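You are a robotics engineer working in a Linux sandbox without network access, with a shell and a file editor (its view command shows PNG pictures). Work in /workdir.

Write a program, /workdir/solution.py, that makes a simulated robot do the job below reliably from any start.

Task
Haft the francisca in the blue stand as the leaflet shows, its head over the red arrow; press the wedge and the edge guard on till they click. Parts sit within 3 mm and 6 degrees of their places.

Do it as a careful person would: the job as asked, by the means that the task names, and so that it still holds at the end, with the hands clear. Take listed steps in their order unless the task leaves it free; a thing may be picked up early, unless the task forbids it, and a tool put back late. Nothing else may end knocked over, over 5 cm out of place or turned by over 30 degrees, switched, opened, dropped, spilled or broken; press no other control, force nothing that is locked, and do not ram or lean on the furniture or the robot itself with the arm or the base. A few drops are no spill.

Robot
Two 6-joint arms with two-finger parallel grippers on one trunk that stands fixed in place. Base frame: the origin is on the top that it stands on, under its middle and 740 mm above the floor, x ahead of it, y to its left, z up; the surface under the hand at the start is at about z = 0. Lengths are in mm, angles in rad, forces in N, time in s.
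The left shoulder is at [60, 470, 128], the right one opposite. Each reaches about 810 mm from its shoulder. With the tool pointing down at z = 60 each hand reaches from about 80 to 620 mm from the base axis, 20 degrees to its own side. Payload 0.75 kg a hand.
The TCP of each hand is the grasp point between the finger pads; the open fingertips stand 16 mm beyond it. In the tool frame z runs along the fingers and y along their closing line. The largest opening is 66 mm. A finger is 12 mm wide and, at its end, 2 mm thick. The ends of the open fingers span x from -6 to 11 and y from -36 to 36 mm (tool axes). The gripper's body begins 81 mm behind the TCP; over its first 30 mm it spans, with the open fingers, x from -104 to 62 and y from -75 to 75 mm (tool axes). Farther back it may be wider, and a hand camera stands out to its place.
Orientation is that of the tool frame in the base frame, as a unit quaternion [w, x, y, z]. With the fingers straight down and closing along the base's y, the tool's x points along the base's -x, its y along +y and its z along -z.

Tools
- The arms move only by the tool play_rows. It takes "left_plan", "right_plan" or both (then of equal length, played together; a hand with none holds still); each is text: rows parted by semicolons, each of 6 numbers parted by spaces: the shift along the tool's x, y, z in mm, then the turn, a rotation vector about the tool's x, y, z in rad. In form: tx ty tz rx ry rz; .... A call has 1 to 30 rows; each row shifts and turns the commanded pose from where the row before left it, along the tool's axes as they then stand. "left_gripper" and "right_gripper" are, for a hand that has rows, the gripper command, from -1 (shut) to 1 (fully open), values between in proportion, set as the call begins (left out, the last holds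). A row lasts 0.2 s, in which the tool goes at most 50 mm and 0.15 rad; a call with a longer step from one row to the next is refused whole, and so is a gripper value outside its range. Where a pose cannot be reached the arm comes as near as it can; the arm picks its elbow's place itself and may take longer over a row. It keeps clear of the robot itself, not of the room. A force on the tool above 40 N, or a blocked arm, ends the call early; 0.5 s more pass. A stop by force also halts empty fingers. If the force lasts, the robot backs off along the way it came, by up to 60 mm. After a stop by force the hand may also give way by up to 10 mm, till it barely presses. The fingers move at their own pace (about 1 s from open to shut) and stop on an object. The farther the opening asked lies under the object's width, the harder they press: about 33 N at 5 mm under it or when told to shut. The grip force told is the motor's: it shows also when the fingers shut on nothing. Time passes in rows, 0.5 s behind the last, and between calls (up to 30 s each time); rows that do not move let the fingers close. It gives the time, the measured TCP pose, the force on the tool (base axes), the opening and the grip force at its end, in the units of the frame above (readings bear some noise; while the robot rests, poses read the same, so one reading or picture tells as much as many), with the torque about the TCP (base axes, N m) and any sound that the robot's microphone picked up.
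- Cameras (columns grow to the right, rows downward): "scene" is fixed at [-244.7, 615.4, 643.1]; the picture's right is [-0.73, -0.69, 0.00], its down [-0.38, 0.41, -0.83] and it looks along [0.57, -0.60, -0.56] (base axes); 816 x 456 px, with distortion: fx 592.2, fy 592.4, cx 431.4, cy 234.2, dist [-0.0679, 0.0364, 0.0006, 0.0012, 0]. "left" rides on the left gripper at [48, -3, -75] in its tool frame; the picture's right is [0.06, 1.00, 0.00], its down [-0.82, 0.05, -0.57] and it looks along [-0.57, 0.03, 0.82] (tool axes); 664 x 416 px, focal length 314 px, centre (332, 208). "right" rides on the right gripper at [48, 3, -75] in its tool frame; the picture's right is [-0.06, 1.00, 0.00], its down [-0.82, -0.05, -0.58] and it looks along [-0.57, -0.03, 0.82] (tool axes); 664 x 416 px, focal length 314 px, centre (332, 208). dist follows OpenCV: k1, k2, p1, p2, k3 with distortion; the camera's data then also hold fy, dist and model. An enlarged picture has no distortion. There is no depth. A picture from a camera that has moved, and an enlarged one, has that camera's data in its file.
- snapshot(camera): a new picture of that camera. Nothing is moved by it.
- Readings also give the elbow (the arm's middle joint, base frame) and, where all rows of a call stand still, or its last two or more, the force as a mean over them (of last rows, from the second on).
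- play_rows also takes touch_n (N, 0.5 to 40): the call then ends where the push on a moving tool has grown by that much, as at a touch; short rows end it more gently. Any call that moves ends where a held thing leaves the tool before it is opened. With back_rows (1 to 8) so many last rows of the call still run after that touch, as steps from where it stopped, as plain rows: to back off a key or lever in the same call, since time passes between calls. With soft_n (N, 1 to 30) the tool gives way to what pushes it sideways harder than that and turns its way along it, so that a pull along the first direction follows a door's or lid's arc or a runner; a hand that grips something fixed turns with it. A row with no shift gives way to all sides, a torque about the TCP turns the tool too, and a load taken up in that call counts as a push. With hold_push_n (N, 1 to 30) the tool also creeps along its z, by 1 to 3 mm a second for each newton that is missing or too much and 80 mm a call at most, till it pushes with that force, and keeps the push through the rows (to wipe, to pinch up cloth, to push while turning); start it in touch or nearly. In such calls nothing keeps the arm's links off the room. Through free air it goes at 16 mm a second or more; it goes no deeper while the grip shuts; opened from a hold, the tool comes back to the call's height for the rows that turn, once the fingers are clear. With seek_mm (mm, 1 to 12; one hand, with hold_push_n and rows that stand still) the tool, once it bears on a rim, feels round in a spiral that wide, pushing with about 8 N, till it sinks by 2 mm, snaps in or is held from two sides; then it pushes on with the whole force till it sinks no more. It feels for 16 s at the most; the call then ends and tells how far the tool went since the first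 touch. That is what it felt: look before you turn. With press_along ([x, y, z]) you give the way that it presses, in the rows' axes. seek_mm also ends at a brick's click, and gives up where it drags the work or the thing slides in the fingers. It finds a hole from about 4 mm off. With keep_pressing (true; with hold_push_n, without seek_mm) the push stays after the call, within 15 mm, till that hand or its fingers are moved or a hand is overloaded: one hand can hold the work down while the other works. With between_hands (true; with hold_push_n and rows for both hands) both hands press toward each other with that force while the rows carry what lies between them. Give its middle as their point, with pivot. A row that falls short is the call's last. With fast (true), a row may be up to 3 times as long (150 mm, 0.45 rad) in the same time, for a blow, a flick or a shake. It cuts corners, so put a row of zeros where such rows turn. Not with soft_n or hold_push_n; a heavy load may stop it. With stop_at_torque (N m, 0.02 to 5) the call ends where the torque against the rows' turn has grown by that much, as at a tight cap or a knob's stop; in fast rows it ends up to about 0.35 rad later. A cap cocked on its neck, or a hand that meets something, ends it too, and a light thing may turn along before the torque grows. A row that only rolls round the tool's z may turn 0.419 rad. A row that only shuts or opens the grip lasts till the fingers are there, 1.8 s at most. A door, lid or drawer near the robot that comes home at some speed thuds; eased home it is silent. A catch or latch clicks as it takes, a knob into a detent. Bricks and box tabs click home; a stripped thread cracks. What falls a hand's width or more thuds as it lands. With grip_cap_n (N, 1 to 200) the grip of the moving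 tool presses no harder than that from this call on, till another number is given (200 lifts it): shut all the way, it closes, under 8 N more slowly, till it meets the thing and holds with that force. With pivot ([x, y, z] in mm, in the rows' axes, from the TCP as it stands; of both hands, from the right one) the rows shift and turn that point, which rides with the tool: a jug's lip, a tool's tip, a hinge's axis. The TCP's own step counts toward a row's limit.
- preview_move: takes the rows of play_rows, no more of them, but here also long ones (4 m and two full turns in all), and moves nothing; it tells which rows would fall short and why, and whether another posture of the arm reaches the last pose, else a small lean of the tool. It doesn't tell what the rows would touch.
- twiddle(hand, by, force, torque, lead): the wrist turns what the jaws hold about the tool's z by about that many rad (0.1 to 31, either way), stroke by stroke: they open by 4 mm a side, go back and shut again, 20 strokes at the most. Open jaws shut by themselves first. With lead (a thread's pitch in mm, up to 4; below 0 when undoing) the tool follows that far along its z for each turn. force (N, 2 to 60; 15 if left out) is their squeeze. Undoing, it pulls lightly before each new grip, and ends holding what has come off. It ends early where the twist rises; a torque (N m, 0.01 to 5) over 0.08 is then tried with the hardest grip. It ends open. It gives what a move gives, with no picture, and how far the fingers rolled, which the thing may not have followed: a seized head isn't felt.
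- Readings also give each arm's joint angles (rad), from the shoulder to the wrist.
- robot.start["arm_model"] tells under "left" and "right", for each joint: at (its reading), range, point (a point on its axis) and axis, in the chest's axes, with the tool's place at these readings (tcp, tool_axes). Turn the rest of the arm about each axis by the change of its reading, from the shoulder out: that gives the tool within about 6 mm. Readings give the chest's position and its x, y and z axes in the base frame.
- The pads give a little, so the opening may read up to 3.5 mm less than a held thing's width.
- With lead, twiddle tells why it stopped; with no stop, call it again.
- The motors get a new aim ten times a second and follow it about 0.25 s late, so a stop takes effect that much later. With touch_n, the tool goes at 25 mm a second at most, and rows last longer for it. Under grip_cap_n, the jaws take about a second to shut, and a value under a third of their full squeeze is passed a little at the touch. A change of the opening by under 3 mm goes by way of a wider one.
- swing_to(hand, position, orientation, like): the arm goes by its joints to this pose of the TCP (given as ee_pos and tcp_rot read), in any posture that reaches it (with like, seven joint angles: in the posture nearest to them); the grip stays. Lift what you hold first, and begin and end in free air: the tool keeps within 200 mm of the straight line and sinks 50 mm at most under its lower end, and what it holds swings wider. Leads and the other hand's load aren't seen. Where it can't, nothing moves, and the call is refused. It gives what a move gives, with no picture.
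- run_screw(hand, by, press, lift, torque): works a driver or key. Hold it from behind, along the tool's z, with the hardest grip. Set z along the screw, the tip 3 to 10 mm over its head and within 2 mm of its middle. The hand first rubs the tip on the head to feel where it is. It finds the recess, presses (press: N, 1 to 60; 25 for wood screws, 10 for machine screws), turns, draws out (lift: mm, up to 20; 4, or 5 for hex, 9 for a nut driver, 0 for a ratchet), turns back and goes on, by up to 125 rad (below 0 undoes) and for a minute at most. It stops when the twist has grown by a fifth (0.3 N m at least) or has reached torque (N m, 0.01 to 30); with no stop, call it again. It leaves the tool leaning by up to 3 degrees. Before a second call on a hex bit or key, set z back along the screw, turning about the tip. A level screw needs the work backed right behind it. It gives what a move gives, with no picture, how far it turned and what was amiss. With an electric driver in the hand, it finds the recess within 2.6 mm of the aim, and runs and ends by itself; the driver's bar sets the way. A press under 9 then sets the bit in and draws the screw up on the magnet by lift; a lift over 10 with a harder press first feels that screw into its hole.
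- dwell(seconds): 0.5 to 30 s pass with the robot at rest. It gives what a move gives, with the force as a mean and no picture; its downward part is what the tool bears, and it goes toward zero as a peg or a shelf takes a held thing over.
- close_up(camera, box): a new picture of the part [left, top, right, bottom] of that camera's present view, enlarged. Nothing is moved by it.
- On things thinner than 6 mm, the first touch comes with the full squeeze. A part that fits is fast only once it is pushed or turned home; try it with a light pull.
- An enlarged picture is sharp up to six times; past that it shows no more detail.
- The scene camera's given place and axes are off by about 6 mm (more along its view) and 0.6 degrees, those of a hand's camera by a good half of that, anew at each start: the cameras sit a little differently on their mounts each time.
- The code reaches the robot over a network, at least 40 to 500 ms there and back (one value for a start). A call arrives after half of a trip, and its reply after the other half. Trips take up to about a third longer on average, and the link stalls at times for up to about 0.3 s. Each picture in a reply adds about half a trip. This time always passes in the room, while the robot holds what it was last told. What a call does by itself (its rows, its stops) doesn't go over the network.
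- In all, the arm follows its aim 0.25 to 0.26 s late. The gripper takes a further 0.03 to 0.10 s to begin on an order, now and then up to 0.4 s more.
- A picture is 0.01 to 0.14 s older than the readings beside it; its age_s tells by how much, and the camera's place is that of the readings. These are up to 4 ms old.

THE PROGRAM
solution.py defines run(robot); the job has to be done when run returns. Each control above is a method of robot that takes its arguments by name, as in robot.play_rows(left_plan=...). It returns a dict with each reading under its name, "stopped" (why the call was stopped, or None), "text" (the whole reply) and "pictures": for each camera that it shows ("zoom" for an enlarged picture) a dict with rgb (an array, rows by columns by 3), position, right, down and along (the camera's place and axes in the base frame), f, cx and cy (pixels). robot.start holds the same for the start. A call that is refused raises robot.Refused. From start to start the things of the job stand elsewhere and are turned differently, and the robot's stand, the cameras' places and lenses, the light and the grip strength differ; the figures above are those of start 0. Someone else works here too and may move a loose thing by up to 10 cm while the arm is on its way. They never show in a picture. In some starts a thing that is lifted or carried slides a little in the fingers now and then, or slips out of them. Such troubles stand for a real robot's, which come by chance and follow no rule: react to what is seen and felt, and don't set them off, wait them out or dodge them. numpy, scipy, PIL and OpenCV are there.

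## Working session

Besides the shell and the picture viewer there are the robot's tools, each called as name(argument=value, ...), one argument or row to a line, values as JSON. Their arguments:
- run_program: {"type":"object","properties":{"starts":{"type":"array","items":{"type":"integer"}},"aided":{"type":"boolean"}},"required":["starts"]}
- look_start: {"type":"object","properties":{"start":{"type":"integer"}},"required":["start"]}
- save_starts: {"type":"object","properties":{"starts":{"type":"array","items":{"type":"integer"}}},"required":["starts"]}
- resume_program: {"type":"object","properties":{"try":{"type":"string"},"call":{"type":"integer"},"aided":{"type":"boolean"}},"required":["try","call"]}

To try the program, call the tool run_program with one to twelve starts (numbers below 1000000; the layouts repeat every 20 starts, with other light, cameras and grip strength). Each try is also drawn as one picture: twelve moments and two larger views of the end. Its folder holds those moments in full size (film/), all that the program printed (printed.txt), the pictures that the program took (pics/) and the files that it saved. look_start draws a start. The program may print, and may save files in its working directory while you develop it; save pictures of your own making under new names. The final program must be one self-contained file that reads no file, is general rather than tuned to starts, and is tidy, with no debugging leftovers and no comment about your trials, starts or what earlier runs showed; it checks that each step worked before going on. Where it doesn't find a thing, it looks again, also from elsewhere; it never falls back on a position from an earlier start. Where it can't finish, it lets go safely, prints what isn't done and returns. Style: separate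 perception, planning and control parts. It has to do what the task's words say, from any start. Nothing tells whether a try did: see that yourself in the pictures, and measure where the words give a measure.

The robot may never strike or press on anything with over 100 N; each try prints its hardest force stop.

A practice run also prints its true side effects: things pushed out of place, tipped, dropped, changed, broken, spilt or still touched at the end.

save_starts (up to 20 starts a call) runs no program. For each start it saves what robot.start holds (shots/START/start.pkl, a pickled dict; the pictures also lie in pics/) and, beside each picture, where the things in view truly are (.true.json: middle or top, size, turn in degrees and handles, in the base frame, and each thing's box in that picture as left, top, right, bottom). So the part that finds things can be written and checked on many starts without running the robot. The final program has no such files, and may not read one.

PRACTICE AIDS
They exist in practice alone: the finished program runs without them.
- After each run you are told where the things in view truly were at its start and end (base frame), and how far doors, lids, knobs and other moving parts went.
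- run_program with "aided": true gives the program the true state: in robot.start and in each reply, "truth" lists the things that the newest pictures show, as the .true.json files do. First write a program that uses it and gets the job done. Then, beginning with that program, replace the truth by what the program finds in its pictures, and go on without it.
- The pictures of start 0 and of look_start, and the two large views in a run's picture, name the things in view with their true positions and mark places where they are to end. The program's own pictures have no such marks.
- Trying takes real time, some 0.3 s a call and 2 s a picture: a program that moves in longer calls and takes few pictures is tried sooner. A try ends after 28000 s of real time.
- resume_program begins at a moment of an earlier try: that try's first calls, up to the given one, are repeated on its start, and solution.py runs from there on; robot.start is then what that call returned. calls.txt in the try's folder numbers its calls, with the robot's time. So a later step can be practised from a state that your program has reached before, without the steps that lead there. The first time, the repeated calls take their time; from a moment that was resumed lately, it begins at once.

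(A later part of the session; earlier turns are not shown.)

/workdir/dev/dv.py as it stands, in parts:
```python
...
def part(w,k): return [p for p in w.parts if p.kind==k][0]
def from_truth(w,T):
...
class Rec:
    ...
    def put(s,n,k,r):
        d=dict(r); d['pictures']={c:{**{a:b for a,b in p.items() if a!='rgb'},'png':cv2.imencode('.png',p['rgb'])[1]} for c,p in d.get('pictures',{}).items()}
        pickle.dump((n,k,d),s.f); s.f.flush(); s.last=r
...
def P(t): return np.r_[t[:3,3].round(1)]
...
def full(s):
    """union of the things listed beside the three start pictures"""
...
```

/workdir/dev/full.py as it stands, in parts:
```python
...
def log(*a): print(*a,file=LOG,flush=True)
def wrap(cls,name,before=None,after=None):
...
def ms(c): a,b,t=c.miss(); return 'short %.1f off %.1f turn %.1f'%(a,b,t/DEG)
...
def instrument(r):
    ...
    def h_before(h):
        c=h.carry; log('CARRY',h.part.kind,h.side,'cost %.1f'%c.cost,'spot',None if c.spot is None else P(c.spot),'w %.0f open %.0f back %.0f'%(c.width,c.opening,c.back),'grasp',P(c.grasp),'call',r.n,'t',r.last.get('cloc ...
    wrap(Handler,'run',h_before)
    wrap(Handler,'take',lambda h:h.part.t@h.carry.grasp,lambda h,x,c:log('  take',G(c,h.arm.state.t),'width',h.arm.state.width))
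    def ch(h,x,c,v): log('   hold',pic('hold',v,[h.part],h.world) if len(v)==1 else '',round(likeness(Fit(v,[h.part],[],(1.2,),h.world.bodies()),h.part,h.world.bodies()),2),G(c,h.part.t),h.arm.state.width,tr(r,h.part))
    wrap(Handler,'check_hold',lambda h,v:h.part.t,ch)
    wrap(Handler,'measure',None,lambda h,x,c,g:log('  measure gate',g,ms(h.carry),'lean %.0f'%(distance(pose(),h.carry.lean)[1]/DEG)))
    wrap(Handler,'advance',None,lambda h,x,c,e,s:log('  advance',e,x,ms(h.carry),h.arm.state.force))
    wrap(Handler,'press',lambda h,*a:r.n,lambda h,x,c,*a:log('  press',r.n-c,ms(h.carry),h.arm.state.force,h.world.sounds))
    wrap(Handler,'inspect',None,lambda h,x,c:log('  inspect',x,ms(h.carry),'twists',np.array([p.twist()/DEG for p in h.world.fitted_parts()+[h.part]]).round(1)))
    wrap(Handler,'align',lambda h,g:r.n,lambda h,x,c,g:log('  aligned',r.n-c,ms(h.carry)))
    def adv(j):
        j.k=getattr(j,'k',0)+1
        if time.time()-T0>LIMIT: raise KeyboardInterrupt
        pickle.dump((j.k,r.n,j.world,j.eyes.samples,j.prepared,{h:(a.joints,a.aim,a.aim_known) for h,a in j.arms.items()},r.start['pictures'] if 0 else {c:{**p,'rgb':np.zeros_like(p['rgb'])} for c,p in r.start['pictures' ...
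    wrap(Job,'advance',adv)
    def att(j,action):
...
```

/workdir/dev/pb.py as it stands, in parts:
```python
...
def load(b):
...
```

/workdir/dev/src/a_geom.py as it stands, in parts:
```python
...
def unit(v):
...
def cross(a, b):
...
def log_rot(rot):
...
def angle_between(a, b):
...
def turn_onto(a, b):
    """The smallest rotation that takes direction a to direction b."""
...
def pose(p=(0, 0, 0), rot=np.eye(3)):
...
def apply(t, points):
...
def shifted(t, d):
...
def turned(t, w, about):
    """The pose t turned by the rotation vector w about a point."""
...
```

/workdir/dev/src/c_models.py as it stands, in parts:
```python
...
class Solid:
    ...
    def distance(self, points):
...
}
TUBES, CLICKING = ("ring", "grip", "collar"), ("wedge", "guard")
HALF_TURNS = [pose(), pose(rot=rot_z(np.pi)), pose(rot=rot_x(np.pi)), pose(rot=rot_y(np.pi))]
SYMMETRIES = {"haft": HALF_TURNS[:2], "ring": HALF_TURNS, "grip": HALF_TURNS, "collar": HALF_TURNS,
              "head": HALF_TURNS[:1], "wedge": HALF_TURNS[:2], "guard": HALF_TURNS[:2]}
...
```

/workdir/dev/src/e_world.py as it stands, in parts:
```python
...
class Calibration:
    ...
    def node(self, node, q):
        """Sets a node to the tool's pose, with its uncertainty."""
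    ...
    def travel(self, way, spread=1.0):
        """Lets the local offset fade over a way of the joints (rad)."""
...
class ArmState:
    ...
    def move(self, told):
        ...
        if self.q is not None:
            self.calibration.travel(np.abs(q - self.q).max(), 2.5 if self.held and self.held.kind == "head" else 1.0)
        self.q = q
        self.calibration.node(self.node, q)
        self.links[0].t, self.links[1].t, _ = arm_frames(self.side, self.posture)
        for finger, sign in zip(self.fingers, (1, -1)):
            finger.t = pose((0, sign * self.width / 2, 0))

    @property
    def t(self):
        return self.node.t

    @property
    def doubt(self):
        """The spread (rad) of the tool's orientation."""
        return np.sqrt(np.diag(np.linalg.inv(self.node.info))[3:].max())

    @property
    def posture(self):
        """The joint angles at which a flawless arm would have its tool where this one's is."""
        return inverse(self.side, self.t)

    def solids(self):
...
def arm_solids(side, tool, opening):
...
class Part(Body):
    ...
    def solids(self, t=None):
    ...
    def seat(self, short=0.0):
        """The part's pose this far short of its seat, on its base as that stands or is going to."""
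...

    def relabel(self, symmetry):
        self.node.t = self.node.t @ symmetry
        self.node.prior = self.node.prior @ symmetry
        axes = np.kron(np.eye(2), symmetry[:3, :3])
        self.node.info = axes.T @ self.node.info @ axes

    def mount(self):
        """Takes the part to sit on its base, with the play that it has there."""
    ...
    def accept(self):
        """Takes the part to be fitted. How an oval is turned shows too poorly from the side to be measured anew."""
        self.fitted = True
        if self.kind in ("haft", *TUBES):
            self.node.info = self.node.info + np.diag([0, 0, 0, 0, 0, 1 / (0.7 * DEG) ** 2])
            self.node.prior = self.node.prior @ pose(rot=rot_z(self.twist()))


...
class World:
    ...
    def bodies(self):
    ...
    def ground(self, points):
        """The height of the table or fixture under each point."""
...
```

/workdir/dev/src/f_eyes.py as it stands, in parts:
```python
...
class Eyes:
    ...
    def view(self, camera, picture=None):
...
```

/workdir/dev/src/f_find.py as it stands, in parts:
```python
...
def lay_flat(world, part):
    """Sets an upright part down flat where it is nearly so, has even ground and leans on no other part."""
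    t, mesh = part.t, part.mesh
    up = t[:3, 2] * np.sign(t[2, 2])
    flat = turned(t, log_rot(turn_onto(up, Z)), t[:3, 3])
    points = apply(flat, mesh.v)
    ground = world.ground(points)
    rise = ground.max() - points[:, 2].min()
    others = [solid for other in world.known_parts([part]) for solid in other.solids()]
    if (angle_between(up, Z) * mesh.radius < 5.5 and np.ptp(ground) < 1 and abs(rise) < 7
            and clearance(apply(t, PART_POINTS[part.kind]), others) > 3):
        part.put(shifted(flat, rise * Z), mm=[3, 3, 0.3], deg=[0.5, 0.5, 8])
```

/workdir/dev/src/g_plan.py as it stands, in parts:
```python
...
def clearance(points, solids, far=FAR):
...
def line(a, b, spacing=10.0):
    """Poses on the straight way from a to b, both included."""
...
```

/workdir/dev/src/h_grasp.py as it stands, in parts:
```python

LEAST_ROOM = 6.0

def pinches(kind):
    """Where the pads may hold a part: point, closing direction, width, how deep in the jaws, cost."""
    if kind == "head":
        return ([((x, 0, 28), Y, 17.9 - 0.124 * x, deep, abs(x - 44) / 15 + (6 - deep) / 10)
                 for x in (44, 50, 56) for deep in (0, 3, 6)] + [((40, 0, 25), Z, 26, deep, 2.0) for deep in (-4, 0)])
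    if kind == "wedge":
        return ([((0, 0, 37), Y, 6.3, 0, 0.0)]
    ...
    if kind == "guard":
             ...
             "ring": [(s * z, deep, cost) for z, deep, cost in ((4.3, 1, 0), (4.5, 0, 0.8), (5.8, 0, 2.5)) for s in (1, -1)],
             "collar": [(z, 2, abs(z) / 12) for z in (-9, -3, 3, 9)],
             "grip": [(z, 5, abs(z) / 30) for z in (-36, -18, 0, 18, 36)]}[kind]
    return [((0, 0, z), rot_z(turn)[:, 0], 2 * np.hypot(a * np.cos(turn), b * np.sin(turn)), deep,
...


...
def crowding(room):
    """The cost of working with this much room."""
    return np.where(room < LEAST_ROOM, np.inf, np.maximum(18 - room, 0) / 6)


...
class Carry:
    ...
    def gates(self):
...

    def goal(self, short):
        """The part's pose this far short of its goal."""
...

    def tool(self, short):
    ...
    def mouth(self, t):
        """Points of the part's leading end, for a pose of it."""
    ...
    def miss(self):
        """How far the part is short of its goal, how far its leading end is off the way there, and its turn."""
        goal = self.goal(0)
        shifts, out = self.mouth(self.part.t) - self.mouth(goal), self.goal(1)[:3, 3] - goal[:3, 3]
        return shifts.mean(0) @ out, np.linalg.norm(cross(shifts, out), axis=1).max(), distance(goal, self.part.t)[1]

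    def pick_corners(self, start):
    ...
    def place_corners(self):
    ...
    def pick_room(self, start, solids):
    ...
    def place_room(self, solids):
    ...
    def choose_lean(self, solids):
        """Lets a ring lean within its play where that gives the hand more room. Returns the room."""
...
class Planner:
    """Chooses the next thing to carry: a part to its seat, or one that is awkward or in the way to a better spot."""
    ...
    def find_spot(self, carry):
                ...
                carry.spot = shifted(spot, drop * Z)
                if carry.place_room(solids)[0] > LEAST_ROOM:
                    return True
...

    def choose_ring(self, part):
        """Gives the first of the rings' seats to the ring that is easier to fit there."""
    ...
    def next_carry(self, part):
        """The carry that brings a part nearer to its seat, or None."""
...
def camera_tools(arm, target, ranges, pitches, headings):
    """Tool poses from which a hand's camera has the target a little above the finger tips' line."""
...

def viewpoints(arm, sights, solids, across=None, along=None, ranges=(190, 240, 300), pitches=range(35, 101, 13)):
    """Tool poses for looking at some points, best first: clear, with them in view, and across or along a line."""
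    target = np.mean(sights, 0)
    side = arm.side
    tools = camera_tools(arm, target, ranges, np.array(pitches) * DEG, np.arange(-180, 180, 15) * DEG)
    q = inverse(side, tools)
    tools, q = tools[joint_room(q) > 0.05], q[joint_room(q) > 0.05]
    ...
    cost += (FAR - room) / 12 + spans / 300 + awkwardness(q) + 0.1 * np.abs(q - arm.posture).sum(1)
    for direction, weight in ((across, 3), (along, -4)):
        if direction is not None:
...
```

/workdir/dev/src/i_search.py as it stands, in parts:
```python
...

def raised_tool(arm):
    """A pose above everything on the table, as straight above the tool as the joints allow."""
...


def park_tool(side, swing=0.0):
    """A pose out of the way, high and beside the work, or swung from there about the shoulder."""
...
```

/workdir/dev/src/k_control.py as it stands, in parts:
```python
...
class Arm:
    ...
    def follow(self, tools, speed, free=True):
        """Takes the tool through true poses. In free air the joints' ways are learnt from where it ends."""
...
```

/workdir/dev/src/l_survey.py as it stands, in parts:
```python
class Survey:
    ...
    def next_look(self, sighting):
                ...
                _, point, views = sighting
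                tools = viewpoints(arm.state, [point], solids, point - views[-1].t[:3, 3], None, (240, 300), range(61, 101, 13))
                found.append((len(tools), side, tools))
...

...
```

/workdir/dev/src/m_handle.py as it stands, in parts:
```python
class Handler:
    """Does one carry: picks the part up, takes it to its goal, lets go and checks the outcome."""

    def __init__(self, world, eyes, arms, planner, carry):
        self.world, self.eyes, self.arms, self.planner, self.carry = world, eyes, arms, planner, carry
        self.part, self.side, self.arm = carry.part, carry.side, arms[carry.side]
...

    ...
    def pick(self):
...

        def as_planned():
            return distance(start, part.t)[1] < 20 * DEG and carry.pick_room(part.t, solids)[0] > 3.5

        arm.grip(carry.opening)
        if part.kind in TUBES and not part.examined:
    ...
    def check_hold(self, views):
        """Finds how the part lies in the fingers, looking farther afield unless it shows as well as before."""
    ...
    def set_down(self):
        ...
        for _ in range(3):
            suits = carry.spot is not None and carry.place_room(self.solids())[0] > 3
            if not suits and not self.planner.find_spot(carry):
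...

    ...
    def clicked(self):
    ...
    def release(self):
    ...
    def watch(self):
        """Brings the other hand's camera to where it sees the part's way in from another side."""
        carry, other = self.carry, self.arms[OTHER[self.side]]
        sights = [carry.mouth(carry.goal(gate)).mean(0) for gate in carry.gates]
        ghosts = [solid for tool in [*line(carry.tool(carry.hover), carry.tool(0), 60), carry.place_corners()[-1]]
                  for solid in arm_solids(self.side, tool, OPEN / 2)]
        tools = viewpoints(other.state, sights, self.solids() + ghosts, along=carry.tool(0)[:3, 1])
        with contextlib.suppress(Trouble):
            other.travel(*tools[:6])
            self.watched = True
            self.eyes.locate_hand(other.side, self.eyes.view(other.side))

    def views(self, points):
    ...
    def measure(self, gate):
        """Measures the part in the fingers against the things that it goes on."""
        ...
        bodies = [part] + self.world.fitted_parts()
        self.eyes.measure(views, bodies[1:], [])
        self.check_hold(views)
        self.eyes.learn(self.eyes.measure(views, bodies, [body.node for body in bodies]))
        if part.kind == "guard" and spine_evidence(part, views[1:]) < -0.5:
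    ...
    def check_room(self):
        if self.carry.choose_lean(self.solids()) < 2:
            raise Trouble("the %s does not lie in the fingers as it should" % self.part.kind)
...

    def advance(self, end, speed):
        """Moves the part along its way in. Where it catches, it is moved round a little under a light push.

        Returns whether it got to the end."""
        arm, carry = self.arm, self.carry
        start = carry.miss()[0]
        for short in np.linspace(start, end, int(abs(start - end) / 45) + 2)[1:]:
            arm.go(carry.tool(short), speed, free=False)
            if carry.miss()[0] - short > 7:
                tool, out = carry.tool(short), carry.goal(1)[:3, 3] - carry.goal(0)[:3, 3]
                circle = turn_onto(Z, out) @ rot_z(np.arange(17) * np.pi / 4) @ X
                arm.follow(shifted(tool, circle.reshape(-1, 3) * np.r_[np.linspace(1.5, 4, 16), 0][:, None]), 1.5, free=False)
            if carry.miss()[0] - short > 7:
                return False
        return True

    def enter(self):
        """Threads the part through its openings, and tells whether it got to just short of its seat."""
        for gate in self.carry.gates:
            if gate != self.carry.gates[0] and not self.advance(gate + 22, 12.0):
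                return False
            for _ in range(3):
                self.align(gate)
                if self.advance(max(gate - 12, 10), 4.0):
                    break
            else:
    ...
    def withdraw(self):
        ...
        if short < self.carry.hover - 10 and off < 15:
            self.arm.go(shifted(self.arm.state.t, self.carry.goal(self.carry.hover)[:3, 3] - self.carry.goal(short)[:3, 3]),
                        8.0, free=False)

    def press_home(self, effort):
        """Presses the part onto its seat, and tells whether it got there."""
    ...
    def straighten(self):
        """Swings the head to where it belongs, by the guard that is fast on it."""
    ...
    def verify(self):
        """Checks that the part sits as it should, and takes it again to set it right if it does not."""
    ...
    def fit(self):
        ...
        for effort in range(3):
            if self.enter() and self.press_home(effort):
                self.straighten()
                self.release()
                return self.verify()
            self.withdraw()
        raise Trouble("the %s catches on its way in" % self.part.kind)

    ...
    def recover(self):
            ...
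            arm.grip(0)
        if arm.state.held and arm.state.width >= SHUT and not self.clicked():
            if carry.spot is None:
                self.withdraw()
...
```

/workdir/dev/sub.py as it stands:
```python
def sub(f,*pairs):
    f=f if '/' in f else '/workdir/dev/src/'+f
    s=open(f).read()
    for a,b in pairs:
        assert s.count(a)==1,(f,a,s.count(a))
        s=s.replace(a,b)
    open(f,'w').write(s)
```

```bash
cd /workdir/dev; python3 - <<'E'
from sub import sub
sub('h_grasp.py',
('''"grip": [(z, 5, abs(z) / 30) for z in (-36, -18, 0, 18, 36)]}[kind]''',
 '''"grip": [(z, deep, abs(z) / 30 + (5 - deep) / 5) for z in (-36, -18, 0, 18, 36) for deep in (5, 0)]}[kind]'''),
('''"collar": [(z, 2, abs(z) / 12) for z in (-9, -3, 3, 9)],''',
 '''"collar": [(z, deep, abs(z) / 12 + (2 - deep) / 2) for z in (-9, -3, 3, 9) for deep in (2, -1)],'''))
sub('f_find.py',
('''    """Sets an upright part down flat where it is nearly so, has even ground and leans on no other part."""
    t, mesh = part.t, part.mesh
    up = t[:3, 2] * np.sign(t[2, 2])
    flat = turned(t, log_rot(turn_onto(up, Z)), t[:3, 3])
''','''    """Sets a part down flat where it is nearly so, has even ground and leans on no other part."""
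    t, mesh = part.t, part.mesh
    ups = [t[:3, 2], unit(Z - t[2, 2] * t[:3, 2])] if part.kind in TUBES else t[:3, :3].T
    up = max((axis * np.sign(axis[2]) for axis in ups), key=lambda axis: axis[2])
    flat = turned(t, log_rot(turn_onto(up, Z)), apply(t, mesh.middle))
'''))
E
cat > t30.py <<'E'
from dv import *
hp=lambda t:(round(np.arctan2(t[1,2],t[0,2])/DEG),round(-np.arcsin(t[2,2])/DEG))
NOISE=int(os.environ.get('NOISE',0)); MOVE=int(os.environ.get('MOVE',0))
def jitter(p,rng):
    t=shifted(p.t,rng.normal(size=3)*[1.5,1.5,0.8])
    t=turned(t,rng.normal(size=3)*DEG*[1,1,2],t[:3,3])
    if p.kind in TUBES and abs(t[2,2])<0.9: t=t@pose(rot=rot_z(rng.uniform(-12,12)*DEG))
    p.put(t)
for s in map(int,sys.argv[1:]):
    st=pickle.load(open(f'../shots/{s%20}/start.pkl','rb')); w=World(st,st['pictures']); from_truth(w,full(s)); pl=Planner(w); t0=time.time(); log=[]
    rng=np.random.default_rng(s)
    for p in w.parts:
        if p.kind in TUBES and abs(p.t[2,2])<0.9 and p.t[2,3]>0:
            low=apply(p.t,p.mesh.v)[:,2].min()
        if NOISE and p.kind not in PLACES: jitter(p,rng); lay_flat(w,p)
    if MOVE:
        p=[q for q in w.parts if q.kind not in PLACES][rng.integers(5)]
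        for _ in range(200):
            d=rng.uniform(-100,100,3)*[1,1,0]; t=shifted(p.t,d); pts=apply(t,p.mesh.v); g=w.ground(pts); t=shifted(t,(g.max()-pts[:,2].min())*Z)
            if 40<np.linalg.norm(d)<100 and np.ptp(g)<1 and clearance(apply(shifted(t,8*Z),PART_POINTS[p.kind]),w.solids([p]))>6:
                p.put(t); log.append('MOVED %s %s'%(p.kind,P(t))); break
    def do(c):
        p=c.part; log.append('%s%s %s %.1f'%(p.kind,'' if c.spot is None else '>'+str(P(c.spot).round().astype(int)),c.side[0],c.cost))
        if c.spot is None: p.put(p.seat()); p.fitted=True
        else: p.put(c.spot); p.moves+=1
    for p in w.parts:
        pl.choose_ring(p)
        for k in range(5):
            c=pl.next_carry(p)
            if c is None: log.append('!!'+p.kind); break
            if c.spot is None: break
            do(c)
    log.append('|')
    for p in w.parts:
        if NOISE and p.kind not in PLACES: jitter(p,rng)
        pl.choose_ring(p)
        while not p.fitted:
            c=pl.next_carry(p)
            if c is None: log.append('!!'+p.kind); p.put(p.seat()); p.fitted=True; break
            do(c)
    print(s,round(time.time()-t0),'; '.join(l for l in log if '>' in l or '!' in l or l=='|' or 'MOVED' in l or float(l.split()[-1])>4.5),flush=True)
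E
python3 t50.py; export NOISE=1; (timeout 500 python3 t30.py 0 1 2 3 4 5 6 7 8 9 20 22 26 31 32 33 36 38 > a.txt 2>&1 &) ; timeout 500 python3 t30.py 10 11 12 13 14 15 16 17 18 19 40 42 46 51 53 56 > b.txt 2>&1; sleep 5; cat a.txt b.txt
```

```text
2 [428.1  10.6  14. ] [[-0.14  0.02  0.99]
 [ 0.98 -0.16  0.14]
 [ 0.16  0.99  0.  ]] [548.37 302.6    0.01] [548.4 302.6   0.   -0.    0.  -95.8]
 dz 0 None 2.9
 dz 1 None 1.0
 dz 2 None 0.9
 dz 3 None 0.9
 stage ('right', np.float64(3.2718291801359163), array([ 500., -440.,   45.])) 2.7
4 [428.1  10.6  14. ] [[-0.14  0.02  0.99]
 [ 0.98 -0.16  0.14]
 [ 0.16  0.99  0.  ]] [548.37 302.6    0.01] [548.4 302.6   0.   -0.    0.  -95.8]
 dz 0 ('left', np.float64(5.032103201468787), (-81, 84), (-15, 0), np.float64(11.213780662825002), np.float64(11.924865114002852)) 0.7
 dz 1 ('left', np.float64(4.3788679120448), (-81, 84), (-15, 0), np.float64(15.213780662825343), np.float64(11.924865114002852)) 0.9
 dz 2 ('left', np.float64(3.928114107836019), (-81, 84), (-15, 0), np.float64(19.213780662824888), np.float64(11.924865114002852)) 0.8
 dz 3 ('left', np.float64(3.941918792842803), (-81, 84), (-15, 0), np.float64(23.213780662825002), np.float64(11.924865114002852)) 0.9
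 stage ('right', np.float64(3.2718291801359163), array([ 500., -320.,   45.])) 3.4
6 [428.1  10.6  14. ] [[-0.14  0.02  0.99]
 [ 0.98 -0.16  0.14]
 [ 0.16  0.99  0.  ]] [548.37 302.6    0.01] [548.4 302.6   0.   -0.    0.  -95.8]
 dz 0 ('left', np.float64(5.211598093541009), (-81, 84), (-15, 0), np.float64(11.213780662825002), np.float64(10.847895761569518)) 0.8
 dz 1 ('left', np.float64(4.5583628041170225), (-81, 84), (-15, 0), np.float64(15.213780662825343), np.float64(10.847895761569518)) 0.9
 dz 2 ('left', np.float64(4.1076089999082415), (-81, 84), (-15, 0), np.float64(19.213780662824888), np.float64(10.847895761569518)) 0.8
 dz 3 ('left', np.float64(4.121413684915026), (-81, 84), (-15, 0), np.float64(23.213780662825002), np.float64(10.847895761569518)) 0.8
 stage None 15.9
0 20 |
1 24 collar>[140 140  14] l 0.2; |; ring>[140 -40   7] l 4.0
2 17 |
3 16 |
4 22 collar>[ 440 -260   14] r 0.2; ring>[ 40 140   7] l 4.4; |
5 10 |; ring l 4.9
6 31 |; grip>[140 180  45] l 5.3
7 33 collar>[ 360 -160   14] r 0.2; !!ring; |; ring>[ 40 140   7] l 3.3
8 25 |; ring>[ 40 140   7] l 2.5
9 15 |; ring r 4.7; ring l 5.3
20 22 |; ring>[ 480 -360    7] r 7.7
22 15 |
26 34 |; grip l 7.7
31 22 grip>[ 60 160  45] l 0.4; |
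10 25 |
11 21 grip>[ 60 160  45] l 0.4; |
12 17 |; ring l 5.2
13 11 |
14 10 |
15 20 |; ring l 4.7; ring>[ 40 140   7] l 3.5
16 50 grip>[ 40 200  45] l 3.0; |; guard>[ 400 -200   13] r 0.0; ring>[ 380 -300    7] r 3.6
17 14 |
18 11 |
19 11 guard>[ 120 -140   49] r 3.8; |; ring l 4.7
40 20 |; ring>[ 480 -360    7] r 5.4
42 17 |; ring l 5.5
46 19 grip>[ 500 -440   45] r 2.6; |; ring l 5.1
51 19 grip>[ 60 160  45] l 0.4; |
53 14 |
56 38 guard>[ 400 -200   13] r 0.0; grip>[ 40 200  45] l 3.6; |; ring l 5.0
```

```bash
cd /workdir/dev; python3 - <<'E'
from sub import sub
sub('h_grasp.py',
('''    return np.where(room < LEAST_ROOM, np.inf, np.maximum(18 - room, 0) / 6)''',
 '''    return np.where(room < LEAST_ROOM, np.inf, np.maximum(18 - room, 0) / 6 + np.maximum(6 - room, 0) * 1.5)'''),
('LEAST_ROOM = 6.0','LEAST_ROOM = 2.0'),
('if carry.place_room(solids)[0] > LEAST_ROOM:','if carry.place_room(solids)[0] > 5:'))
sub('m_handle.py',
('''        def as_planned():
            return distance(start, part.t)[1] < 20 * DEG and carry.pick_room(part.t, solids)[0] > 3.5
''','''        def as_planned():
            return (distance(start, part.t)[1] < 20 * DEG
                    and carry.pick_room(part.t, solids)[1] < carry.pick_room(start, solids)[1] + 4)
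'''),
('if self.carry.choose_lean(self.solids()) < 2:','if self.carry.choose_lean(self.solids()) < 1:'),
('carry.place_room(self.solids())[0] > 3','carry.place_room(self.solids())[0] > LEAST_ROOM'))
E
export NOISE=1 MOVE=1; (timeout 570 python3 t30.py $(seq 100 139) > a.txt 2>&1 &) ; timeout 570 python3 t30.py $(seq 159 -1 120 | sed 's/^1/2/') > b.txt 2>&1; cat a.txt b.txt | cut -c1-250
```

```text
100 34 MOVED ring [514.6 -71.1   7. ]; |
101 38 MOVED grip [327.1 333.8  55. ]; collar>[140 140  14] l 0.2; ring>[140 -40   7] r 3.7; |; ring l 4.6
102 23 MOVED guard [ 106.4 -202.3   13.4]; |
103 20 MOVED ring [ 70.5 123.8   7. ]; |; ring l 5.2
104 17 MOVED ring [305.1 228.9  23.3]; |; collar>[ 440 -260   14] r 0.2
105 11 MOVED collar [398.5 457.5  14. ]; |
106 18 MOVED grip [379.5  96.2  15. ]; |
107 31 MOVED guard [ 278.2 -210.9   13.4]; ring>[ 40 160   7] l 5.0; |; ring r 4.7
108 16 MOVED ring [244.8 198.1  17. ]; |
109 19 MOVED ring [348.9 116.7   7. ]; |
110 16 MOVED ring [168.8 174.8  17. ]; |
111 19 MOVED ring [534.6   6.1   7. ]; grip>[ 60 160  45] l 0.4; |
112 18 MOVED guard [ 434.8 -112.5   13.4]; |; ring l 5.0
113 12 MOVED guard [ 100.1 -301.    13.4]; |
114 12 MOVED collar [ 537.2 -104.8   14. ]; |
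115 16 MOVED ring [ 17.6 221.8   7. ]; |; ring r 4.9
116 39 MOVED ring [172.2 147.2  17. ]; grip>[ 40 200  45] l 2.6; |; ring r 4.7
117 13 MOVED grip [562.5 -16.   45. ]; |
118 12 MOVED grip [333.5 227.   31.3]; |
119 22 MOVED ring [473.5  16.1   7. ]; guard>[ 120 -140   49] r 3.3; |; ring l 5.0; ring>[140 -40   7] r 4.9
120 12 MOVED grip [148.7 196.9  14.9]; |
121 29 MOVED collar [477.4  67.9  14. ]; ring>[140 140   7] l 2.8; |; collar>[140  60  14] l 0.6
122 31 MOVED collar [328.3  -9.2  22.1]; |; ring>[ 80 120   7] l 3.1
123 22 MOVED ring [110.2 263.    7. ]; |
124 44 MOVED ring [423.7 -47.2   7. ]; ring>[ 40 140   7] l 9.1; |
125 21 MOVED ring [423.7 242.   17. ]; |
259 34 MOVED ring [198.3 213.1   7. ]; guard>[ 120 -140   49] r 4.0; |
258 20 MOVED grip [299.6 229.6  32.2]; |
257 24 MOVED grip [481.6 -31.1  45. ]; |
256 56 MOVED collar [ 160.8 -171.    12.7]; grip>[ 40 200  45] l 2.4; |; ring>[ 380 -220    7] r 2.8
255 27 MOVED collar [261.1 171.8  17.7]; ring>[ 40 140   7] l 3.0; |
254 15 MOVED grip [448.7 -35.5  45. ]; |
253 15 MOVED guard [  76.3 -297.6   13.4]; |
252 20 MOVED guard [398.8 -11.2  13.4]; |
251 18 MOVED guard [ 92.4 -80.7  13.4]; grip>[ 60 140  45] l 0.4; |
250 17 MOVED guard [ 280.5 -165.8   13.8]; |
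249 18 MOVED ring [361.8  90.9   7. ]; |; ring l 4.7
248 14 MOVED guard [387.1 -68.   13.4]; |; ring l 4.8
247 21 MOVED ring [260.9 209.8  17. ]; ring>[ 340 -160    7] l 4.9; |; ring l 4.9
246 14 MOVED collar [-29.5 110.9  14. ]; |; grip l 5.0; ring l 4.6
245 18 MOVED collar [409.2 515.6  14. ]; |; ring>[140 140   7] l 3.0
244 19 MOVED collar [ 287.3 -155.7   14. ]; ring>[ 40 140   7] l 3.1; |
243 27 MOVED ring [429.  -57.5   7. ]; |; ring l 5.0; ring>[ 440 -260    7] r 7.8
242 60 MOVED ring [173.8 341.8   7. ]; grip>[ 60 140  45] l 2.4; |; ring>[  40 -140    7] l 3.8; ring l 6.4
241 75 MOVED guard [496.8 -55.5  15.6]; ring>[140 140   7] l 2.9; |; guard r 8.7
240 21 MOVED ring [570.  -90.1   7. ]; |
239 22 MOVED ring [106.5 223.8   7. ]; guard>[ 120 -140   49] r 4.0; |; ring r 5.2
```

```bash
cd /workdir/dev; python3 - <<'E'
from sub import sub
sub('i_search.py',
('''def raised_tool(arm):''','''def watch_tools(arm, carry, solids):
    """Tool poses from which the idle hand sees a part go in: along the closing line, and a tube from above."""
    sights = [carry.mouth(carry.goal(gate)).mean(0) for gate in carry.gates]
    ghosts = [solid for tool in [*line(carry.tool(carry.hover), carry.tool(0), 60), carry.place_corners()[-1]]
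              for solid in arm_solids(carry.side, tool, OPEN / 2)]
    return viewpoints(arm, sights, solids + ghosts, along=carry.tool(0)[:3, 1], rise=0.45 * (carry.part.kind in TUBES))


def raised_tool(arm):'''))
sub('h_grasp.py',
('''def viewpoints(arm, sights, solids, across=None, along=None, ranges=(190, 240, 300), pitches=range(35, 101, 13)):
    """Tool poses for looking at some points, best first: clear, with them in view, and across or along a line."""
    target = np.mean(sights, 0)
    side = arm.side
    tools = camera_tools(arm, target, ranges, np.array(pitches) * DEG, np.arange(-180, 180, 15) * DEG)
''','''def viewpoints(arm, sights, solids, across=None, along=None, rise=0.0, ranges=(190, 240, 300)):
    """Tool poses for looking at some points, best first: clear, across or along a line, and from high enough."""
    target, side = np.mean(sights, 0), arm.side
    tools = camera_tools(arm, target, ranges, np.arange(35, 101, 13) * DEG, np.arange(-180, 180, 15) * DEG)
'''),
('''    for direction, weight in ((across, 3), (along, -4)):''','''    cost += 6 * np.maximum(rise - (eyes - target)[:, 2] / spans, 0) * (rise > 0)
    for direction, weight in ((across, 3), (along, -4)):'''))
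sub('l_survey.py',("point - views[-1].t[:3, 3], None, (240, 300), range(61, 101, 13))","point - views[-1].t[:3, 3], rise=0.45, ranges=(240, 300))"))
sub('m_handle.py',
('''        carry, other = self.carry, self.arms[OTHER[self.side]]
        sights = [carry.mouth(carry.goal(gate)).mean(0) for gate in carry.gates]
        ghosts = [solid for tool in [*line(carry.tool(carry.hover), carry.tool(0), 60), carry.place_corners()[-1]]
                  for solid in arm_solids(self.side, tool, OPEN / 2)]
        tools = viewpoints(other.state, sights, self.solids() + ghosts, along=carry.tool(0)[:3, 1])
        with contextlib.suppress(Trouble):
            other.travel(*tools[:6])
''','''        other = self.arms[OTHER[self.side]]
        with contextlib.suppress(Trouble):
            other.travel(*watch_tools(other.state, self.carry, self.solids())[:6])
'''))
E
cat > t53.py <<'E'
from dv import *
for s in map(int,sys.argv[1:]):
    st=pickle.load(open(f'../shots/{s%20}/start.pkl','rb')); w=World(st,st['pictures']); from_truth(w,full(s)); pl=Planner(w); log=[]
    for side,a in w.arms.items(): a.move(park_tool(side))
    for p in w.parts[:5]:
        while not p.fitted:
            c=pl.next_carry(p); q=c.part
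            if c.spot is None:
                if q.kind in TUBES:
                    a=w.arms[OTHER[c.side]]; ts=watch_tools(a,c,w.solids([q]))
                    if ts:
                        eye=(ts[0]@a.mount.t)[:3,3]; d=eye-c.mouth(c.goal(c.gates[-1]))[0]; y=c.tool(0)[:3,1]
                        az=angle_between(d*[1,1,0],y)/DEG
                        log.append('%s %s el %.0f az %.0f r %.0f'%(q.kind,c.side[0],np.arcsin(unit(d)[2])/DEG,min(az,180-az),np.linalg.norm(d)))
                    else: log.append('NONE')
                q.put(q.seat()); q.fitted=True
            else: q.put(c.spot); q.moves+=1
    print(s,' | '.join(log),flush=True)
E
(timeout 570 python3 t53.py 0 1 2 3 4 5 6 > a.txt 2>&1 &) ; timeout 570 python3 t53.py 8 9 10 11 12 14 17 18 > b.txt 2>&1; sleep 10; cat a.txt b.txt
```

```text
0 ring r el 32 az 29 r 258 | grip l el 31 az 1 r 318 | ring l el 43 az 2 r 325 | collar l el 24 az 14 r 190
1 ring l el 31 az 1 r 318 | grip l el 31 az 1 r 318 | ring l el 31 az 1 r 318 | collar l el 24 az 14 r 240
2 ring l el 31 az 1 r 318 | grip l el 31 az 1 r 318 | ring l el 32 az 29 r 258 | collar l el 24 az 29 r 190
3 ring r el 30 az 13 r 318 | grip r el 30 az 2 r 318 | ring r el 30 az 2 r 318 | collar l el 24 az 13 r 240
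4 ring r el 32 az 29 r 258 | grip r el 34 az 29 r 209 | ring l el 31 az 1 r 318 | collar r el 24 az 14 r 240
5 ring l el 31 az 2 r 318 | grip r el 31 az 14 r 318 | ring l el 31 az 2 r 318 | collar l el 24 az 13 r 240
8 ring l el 44 az 13 r 265 | grip l el 31 az 17 r 318 | ring l el 34 az 32 r 209 | collar l el 24 az 28 r 190
9 ring l el 32 az 28 r 258 | grip l el 34 az 28 r 209 | ring r el 32 az 29 r 258 | collar l el 24 az 13 r 240
10 ring l el 32 az 28 r 258 | grip l el 31 az 17 r 318 | ring l el 34 az 32 r 209 | collar l el 24 az 13 r 300
11 ring l el 32 az 29 r 258 | grip l el 34 az 29 r 209 | ring r el 31 az 1 r 318 | collar l el 24 az 29 r 190
12 ring l el 32 az 29 r 258 | grip l el 32 az 16 r 258 | ring l el 32 az 29 r 258 | collar l el 24 az 14 r 240
14 ring l el 31 az 2 r 318 | grip l el 31 az 13 r 318 | ring l el 31 az 13 r 318 | collar r el 24 az 1 r 300
17 ring l el 30 az 1 r 318 | grip r el 30 az 2 r 318 | ring l el 30 az 1 r 318 | collar l el 24 az 29 r 190
18 ring l el 31 az 17 r 318 | grip l el 31 az 2 r 318 | ring r el 30 az 13 r 318 | collar l el 24 az 28 r 190
```

```bash
cd /workdir/dev; python3 - <<'E'
from sub import sub
sub('c_models.py',('''TUBES, CLICKING = ("ring", "grip", "collar"), ("wedge", "guard")
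''','''TUBES, CLICKING = ("ring", "grip", "collar"), ("wedge", "guard")
OVALS = ("haft", *TUBES)
'''))
sub('e_world.py',
('''        self.fitted = True
        if self.kind in ("haft", *TUBES):
            self.node.info = self.node.info + np.diag([0, 0, 0, 0, 0, 1 / (0.7 * DEG) ** 2])
            self.node.prior = self.node.prior @ pose(rot=rot_z(self.twist()))
''','''        self.fitted = True
        if self.kind in OVALS:
            self.doubt_twist(0.7)
            self.node.prior = self.node.prior @ pose(rot=rot_z(self.twist()))
'''),
('''    def relabel(self, symmetry):''','''    def doubt_twist(self, deg):
        """Sets the prior's spread for the part's turn about its own z."""
        covariance = np.linalg.inv(self.node.info)
        covariance[5], covariance[:, 5], covariance[5, 5] = 0, 0, (deg * DEG) ** 2
        self.node.info = np.linalg.inv(covariance)

    def relabel(self, symmetry):'''))
sub('h_grasp.py',
('''    def goal(self, short):''','''    @property
    def out(self):
        """The direction from which the part comes to its goal."""
        return self.goal(1)[:3, 3] - self.goal(0)[:3, 3]

    def goal(self, short):'''),
('''        goal = self.goal(0)
        shifts, out = self.mouth(self.part.t) - self.mouth(goal), self.goal(1)[:3, 3] - goal[:3, 3]
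        return shifts.mean(0) @ out, np.linalg.norm(cross(shifts, out), axis=1).max(), distance(goal, self.part.t)[1]
''','''        goal, out = self.goal(0), self.out
        shifts = self.mouth(self.part.t) - self.mouth(goal)
        return shifts.mean(0) @ out, np.linalg.norm(cross(shifts, out), axis=1).max(), distance(goal, self.part.t)[1]

    def threaded(self):
        """Whether the part is so far on its tight stretch of the haft that drawing it back could pull the haft out."""
        short, off, _ = self.miss()
        return self.part.kind in ("head", *TUBES) and self.spot is None and short < self.gates[-1] - 18 and off < 10
'''))
s=open('src/m_handle.py').read()
a=s.index('    def advance(self, end, speed):'); b=s.index('    def enter(self):')
s=s[:a]+'''    def advance(self, end, speed):
        """Moves the part along its way in, and tells whether it got to the end."""
        carry = self.carry
        for _ in range(10):
            short = max(carry.miss()[0] - 40, end)
            self.arm.go(carry.tool(short), speed, free=False)
            if carry.miss()[0] - short > self.LAG and not self.work_loose(max(carry.miss()[0] - self.LAG - 4, end)):
                return False
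            if short == end and carry.miss()[0] - end <= self.LAG:
                return True
        return False

    def work_loose(self, short):
        """Circles a part that has caught under a light push, an oval also twisted either way, till it gets there."""
        part, carry = self.part, self.carry
        circle = turn_onto(Z, carry.out) @ rot_z(np.arange(17) * np.pi / 4) @ X * np.r_[np.linspace(1.5, 4, 16), 0][:, None]
        for twist in (0, 6, -12, 6) if part.kind in OVALS else (0,):
            part.node.t = part.node.prior = part.node.t @ pose(rot=rot_z(twist * DEG))
            carry.grasp = inv(part.node.t)
            self.arm.follow(shifted(carry.tool(short), circle), 1.5, free=False)
            if carry.miss()[0] - short <= self.LAG:
                return True
        return False

'''+s[b:]
open('src/m_handle.py','w').write(s)
sub('m_handle.py',
('''takes it to its goal, lets go and checks the outcome."""
''','''takes it to its goal, lets go and checks the outcome."""

    LAG = 7.0
'''),
('''            self.arm.go(shifted(self.arm.state.t, self.carry.goal(self.carry.hover)[:3, 3] - self.carry.goal(short)[:3, 3]),
                        8.0, free=False)
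''','''            self.arm.go(shifted(self.arm.state.t, (self.carry.hover - short) * self.carry.out), 8.0, free=False)
'''),
('''            if self.enter() and self.press_home(effort):
                self.straighten()
                self.release()
                return self.verify()
            self.withdraw()
''','''            if self.enter() and self.press_home(effort) or self.carry.threaded():
                self.straighten()
                self.release()
                return self.verify()
'''),
('''and not self.clicked():
            if carry.spot is None:''','''and not self.clicked() and not carry.threaded():
            if carry.spot is None:'''),
('''        self.eyes.measure(views, bodies[1:], [])
        self.check_hold(views)
''','''        if part.kind in TUBES and max(abs(unit(apply(inv(part.t), view.t[:3, 3]))[2]) for view in views) > 0.3:
            part.doubt_twist(5)
        self.eyes.measure(views, bodies[1:], [])
        self.check_hold(views)
'''))
E
grep -n "tr(r,h.part)" full.py | head -3; python3 -c "import lib"; python3 - <<'E'
from sub import sub
sub('/workdir/dev/full.py',("    wrap(Handler,'press',","    wrap(Handler,'work_loose',lambda h,s:ms(h.carry),lambda h,x,c,s:log('  LOOSE',c,'->',x,ms(h.carry)))\n    wrap(Handler,'press',"))
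E
cat > /workdir/dev/sm.sh <<'E'
#!/bin/bash
# short summary of runs
for d in /workdir/runs/$1*; do echo "== $d"; grep -E "CARRY|TROUBLE|LOOSE|inspect|press|Traceback|Error|False short" $d/dev.txt | sed -e 's/ grasp .*call/ call/' -e 's/ t None//' | cut -c1-${2:-130}; done
E
chmod +x sm.sh
```

```text
39:    def ch(h,x,c,v): log('   hold',pic('hold',v,[h.part],h.world) if len(v)==1 else '',round(likeness(Fit(v,[h.part],[],(1.2,),h.world.bodies()),h.part,h.world.bodies()),2),G(c,h.part.t),h.arm.state.width,tr(r,h.part))
```

run_program(
  starts=[66,56,47,53],
  aided=true,
)

```text
start 66: the program ran to its end; ended at 691 s after 227 calls; force stops 0; side effects: none; picture: runs/033_start66/film.png
truly, at the start (base frame, mm): short hickory haft middle [195.0, -46.0, 25.0], turned 0.0 degrees; brass grip ring middle [322.0, -76.0, 15.0], turned 121.0 degrees; leather grip middle [428.0, 16.0, 15.0], turned 99.0 degrees; brass grip ring middle [268.0, 78.0, 7.0], turned 1.0 degrees; copper collar middle [63.0, 89.0, 14.0], turned 4.0 degrees; blunt francisca head middle [350.0, -324.0, 73.0], turned 91.0 degrees; walnut wedge middle [264.0, -275.0, 32.0], turned -90.0 degrees; red leather edge guard middle [483.0, -117.0, 14.0], turned -74.0 degrees; leaflet middle [545.0, 307.0, 133.0], turned -95.0 degrees
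truly, at the end (base frame, mm): short hickory haft middle [315.0, -20.0, 112.0], turned 90.0 degrees; brass grip ring middle [315.0, -20.0, 31.0], turned 92.0 degrees; leather grip middle [315.0, -21.0, 83.0], turned 93.0 degrees; brass grip ring middle [304.0, 94.0, 7.0], turned 2.0 degrees; copper collar middle [63.0, 89.0, 14.0], turned 4.0 degrees; blunt francisca head middle [350.0, -324.0, 73.0], turned 91.0 degrees; walnut wedge middle [264.0, -275.0, 32.0], turned -90.0 degrees; red leather edge guard middle [483.0, -117.0, 14.0], turned -74.0 degrees; leaflet middle [545.0, 307.0, 133.0], turned -95.0 degrees
Trouble: the left arm finds no clear way
Trouble: the left arm finds no clear way
Trouble: the left arm finds no clear way
Trouble: the left arm finds no clear way
Trouble: the left arm finds no clear way
Not done: ring, collar, head, wedge, guard
calls 227 real 1233 cpu 382

start 56: the program ran to its end; ended at 1585 s after 554 calls; force stops 0; side effects: none; picture: runs/033_start56/film.png
truly, at the start (base frame, mm): short hickory haft middle [95.0, -46.0, 25.0], turned 0.0 degrees; brass grip ring middle [318.0, -5.0, 7.0], turned 105.0 degrees; leather grip middle [196.0, 389.0, 15.0], turned 174.0 degrees; brass grip ring middle [172.0, 64.0, 7.0], turned 58.0 degrees; copper collar middle [136.0, -117.0, 12.0], turned -88.0 degrees; blunt francisca head middle [250.0, -324.0, 73.0], turned 91.0 degrees; walnut wedge middle [164.0, -275.0, 32.0], turned -90.0 degrees; red leather edge guard middle [397.0, -88.0, 14.0], turned -66.0 degrees; leaflet middle [430.0, 292.0, 133.0], turned -81.0 degrees
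truly, at the end (base frame, mm): short hickory haft middle [214.0, -22.0, 112.0], turned -89.0 degrees; brass grip ring middle [215.0, -21.0, 31.0], turned 92.0 degrees; leather grip middle [214.0, -22.0, 83.0], turned 93.0 degrees; brass grip ring middle [214.0, -23.0, 135.0], turned 91.0 degrees; copper collar middle [214.0, -23.0, 205.0], turned -90.0 degrees; blunt francisca head middle [216.0, -74.0, 257.0], turned 97.0 degrees; walnut wedge middle [214.0, -24.0, 265.0], turned 92.0 degrees; red leather edge guard middle [218.0, -141.0, 254.0], turned -95.0 degrees; leaflet middle [430.0, 292.0, 133.0], turned -81.0 degrees
Trouble: the grip catches on its way in
The francisca is hafted.
calls 554 real 2145 cpu 326

start 47: the program ran to its end; ended at 1071 s after 382 calls; force stops 0; side effects: none; picture: runs/033_start47/film.png
truly, at the start (base frame, mm): short hickory haft middle [95.0, -46.0, 25.0], turned 0.0 degrees; brass grip ring middle [88.0, 324.0, 7.0], turned -33.0 degrees; leather grip middle [63.0, 252.0, 45.0], turned -164.0 degrees; brass grip ring middle [213.0, 202.0, 17.0], turned 115.0 degrees; copper collar middle [238.0, -89.0, 22.0], turned 146.0 degrees; blunt francisca head middle [250.0, -324.0, 73.0], turned 91.0 degrees; walnut wedge middle [164.0, -275.0, 32.0], turned -90.0 degrees; red leather edge guard middle [204.0, -207.0, 14.0], turned 6.0 degrees; leaflet middle [410.0, 190.0, 133.0], turned -97.0 degrees
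truly, at the end (base frame, mm): short hickory haft middle [433.0, -207.0, 12.0], turned 14.0 degrees; brass grip ring middle [88.0, 324.0, 7.0], turned -33.0 degrees; leather grip middle [63.0, 252.0, 45.0], turned -164.0 degrees; brass grip ring middle [213.0, 202.0, 17.0], turned 115.0 degrees; copper collar middle [400.0, -200.0, 14.0], turned -3.0 degrees; blunt francisca head middle [250.0, -324.0, 73.0], turned 91.0 degrees; walnut wedge middle [164.0, -275.0, 32.0], turned -90.0 degrees; red leather edge guard middle [435.0, -340.0, 26.0], turned -3.0 degrees; leaflet middle [410.0, 190.0, 133.0], turned -97.0 degrees
Trouble: the ring is not where it was thought to be
Trouble: the haft does not lie in the fingers as it should
Trouble: the haft is not where it was thought to be
Trouble: the guard is not where it was thought to be
Trouble: no hand can take the haft from where it lies
Trouble: the haft is not where it was thought to be
Trouble: the haft is not where it was thought to be
Trouble: no hand can take the haft from where it lies
Trouble: the haft is not where it was thought to be
Not done: haft, ring, grip, ring, collar, head, wedge, guard
calls 382 real 1560 cpu 458

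start 53: the program ran to its end; ended at 887 s after 404 calls; force stops 0; side effects: none; picture: runs/033_start53/film.png
truly, at the start (base frame, mm): short hickory haft middle [195.0, -46.0, 25.0], turned 0.0 degrees; brass grip ring middle [330.0, -128.0, 15.0], turned -112.0 degrees; leather grip middle [429.0, 66.0, 15.0], turned -164.0 degrees; brass grip ring middle [261.0, 112.0, 14.0], turned -63.0 degrees; copper collar middle [278.0, 399.0, 14.0], turned 101.0 degrees; blunt francisca head middle [350.0, -324.0, 73.0], turned 91.0 degrees; walnut wedge middle [265.0, -275.0, 32.0], turned -90.0 degrees; red leather edge guard middle [135.0, -229.0, 14.0], turned 106.0 degrees; leaflet middle [541.0, 230.0, 133.0], turned -86.0 degrees
truly, at the end (base frame, mm): short hickory haft middle [315.0, -22.0, 112.0], turned 90.0 degrees; brass grip ring middle [315.0, -21.0, 31.0], turned 90.0 degrees; leather grip middle [315.0, -22.0, 83.0], turned 90.0 degrees; brass grip ring middle [315.0, -23.0, 135.0], turned -89.0 degrees; copper collar middle [315.0, -24.0, 205.0], turned -91.0 degrees; blunt francisca head middle [315.0, -74.0, 257.0], turned 91.0 degrees; walnut wedge middle [315.0, -25.0, 265.0], turned -90.0 degrees; red leather edge guard middle [315.0, -141.0, 254.0], turned 101.0 degrees; leaflet middle [541.0, 230.0, 133.0], turned -86.0 degrees
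Trouble: the right arm was stopped: stopped in row 30 (right hand): the held thing left the tool; the commanded pose is now the measured one
The francisca is hafted.
calls 404 real 1310 cpu 255
```

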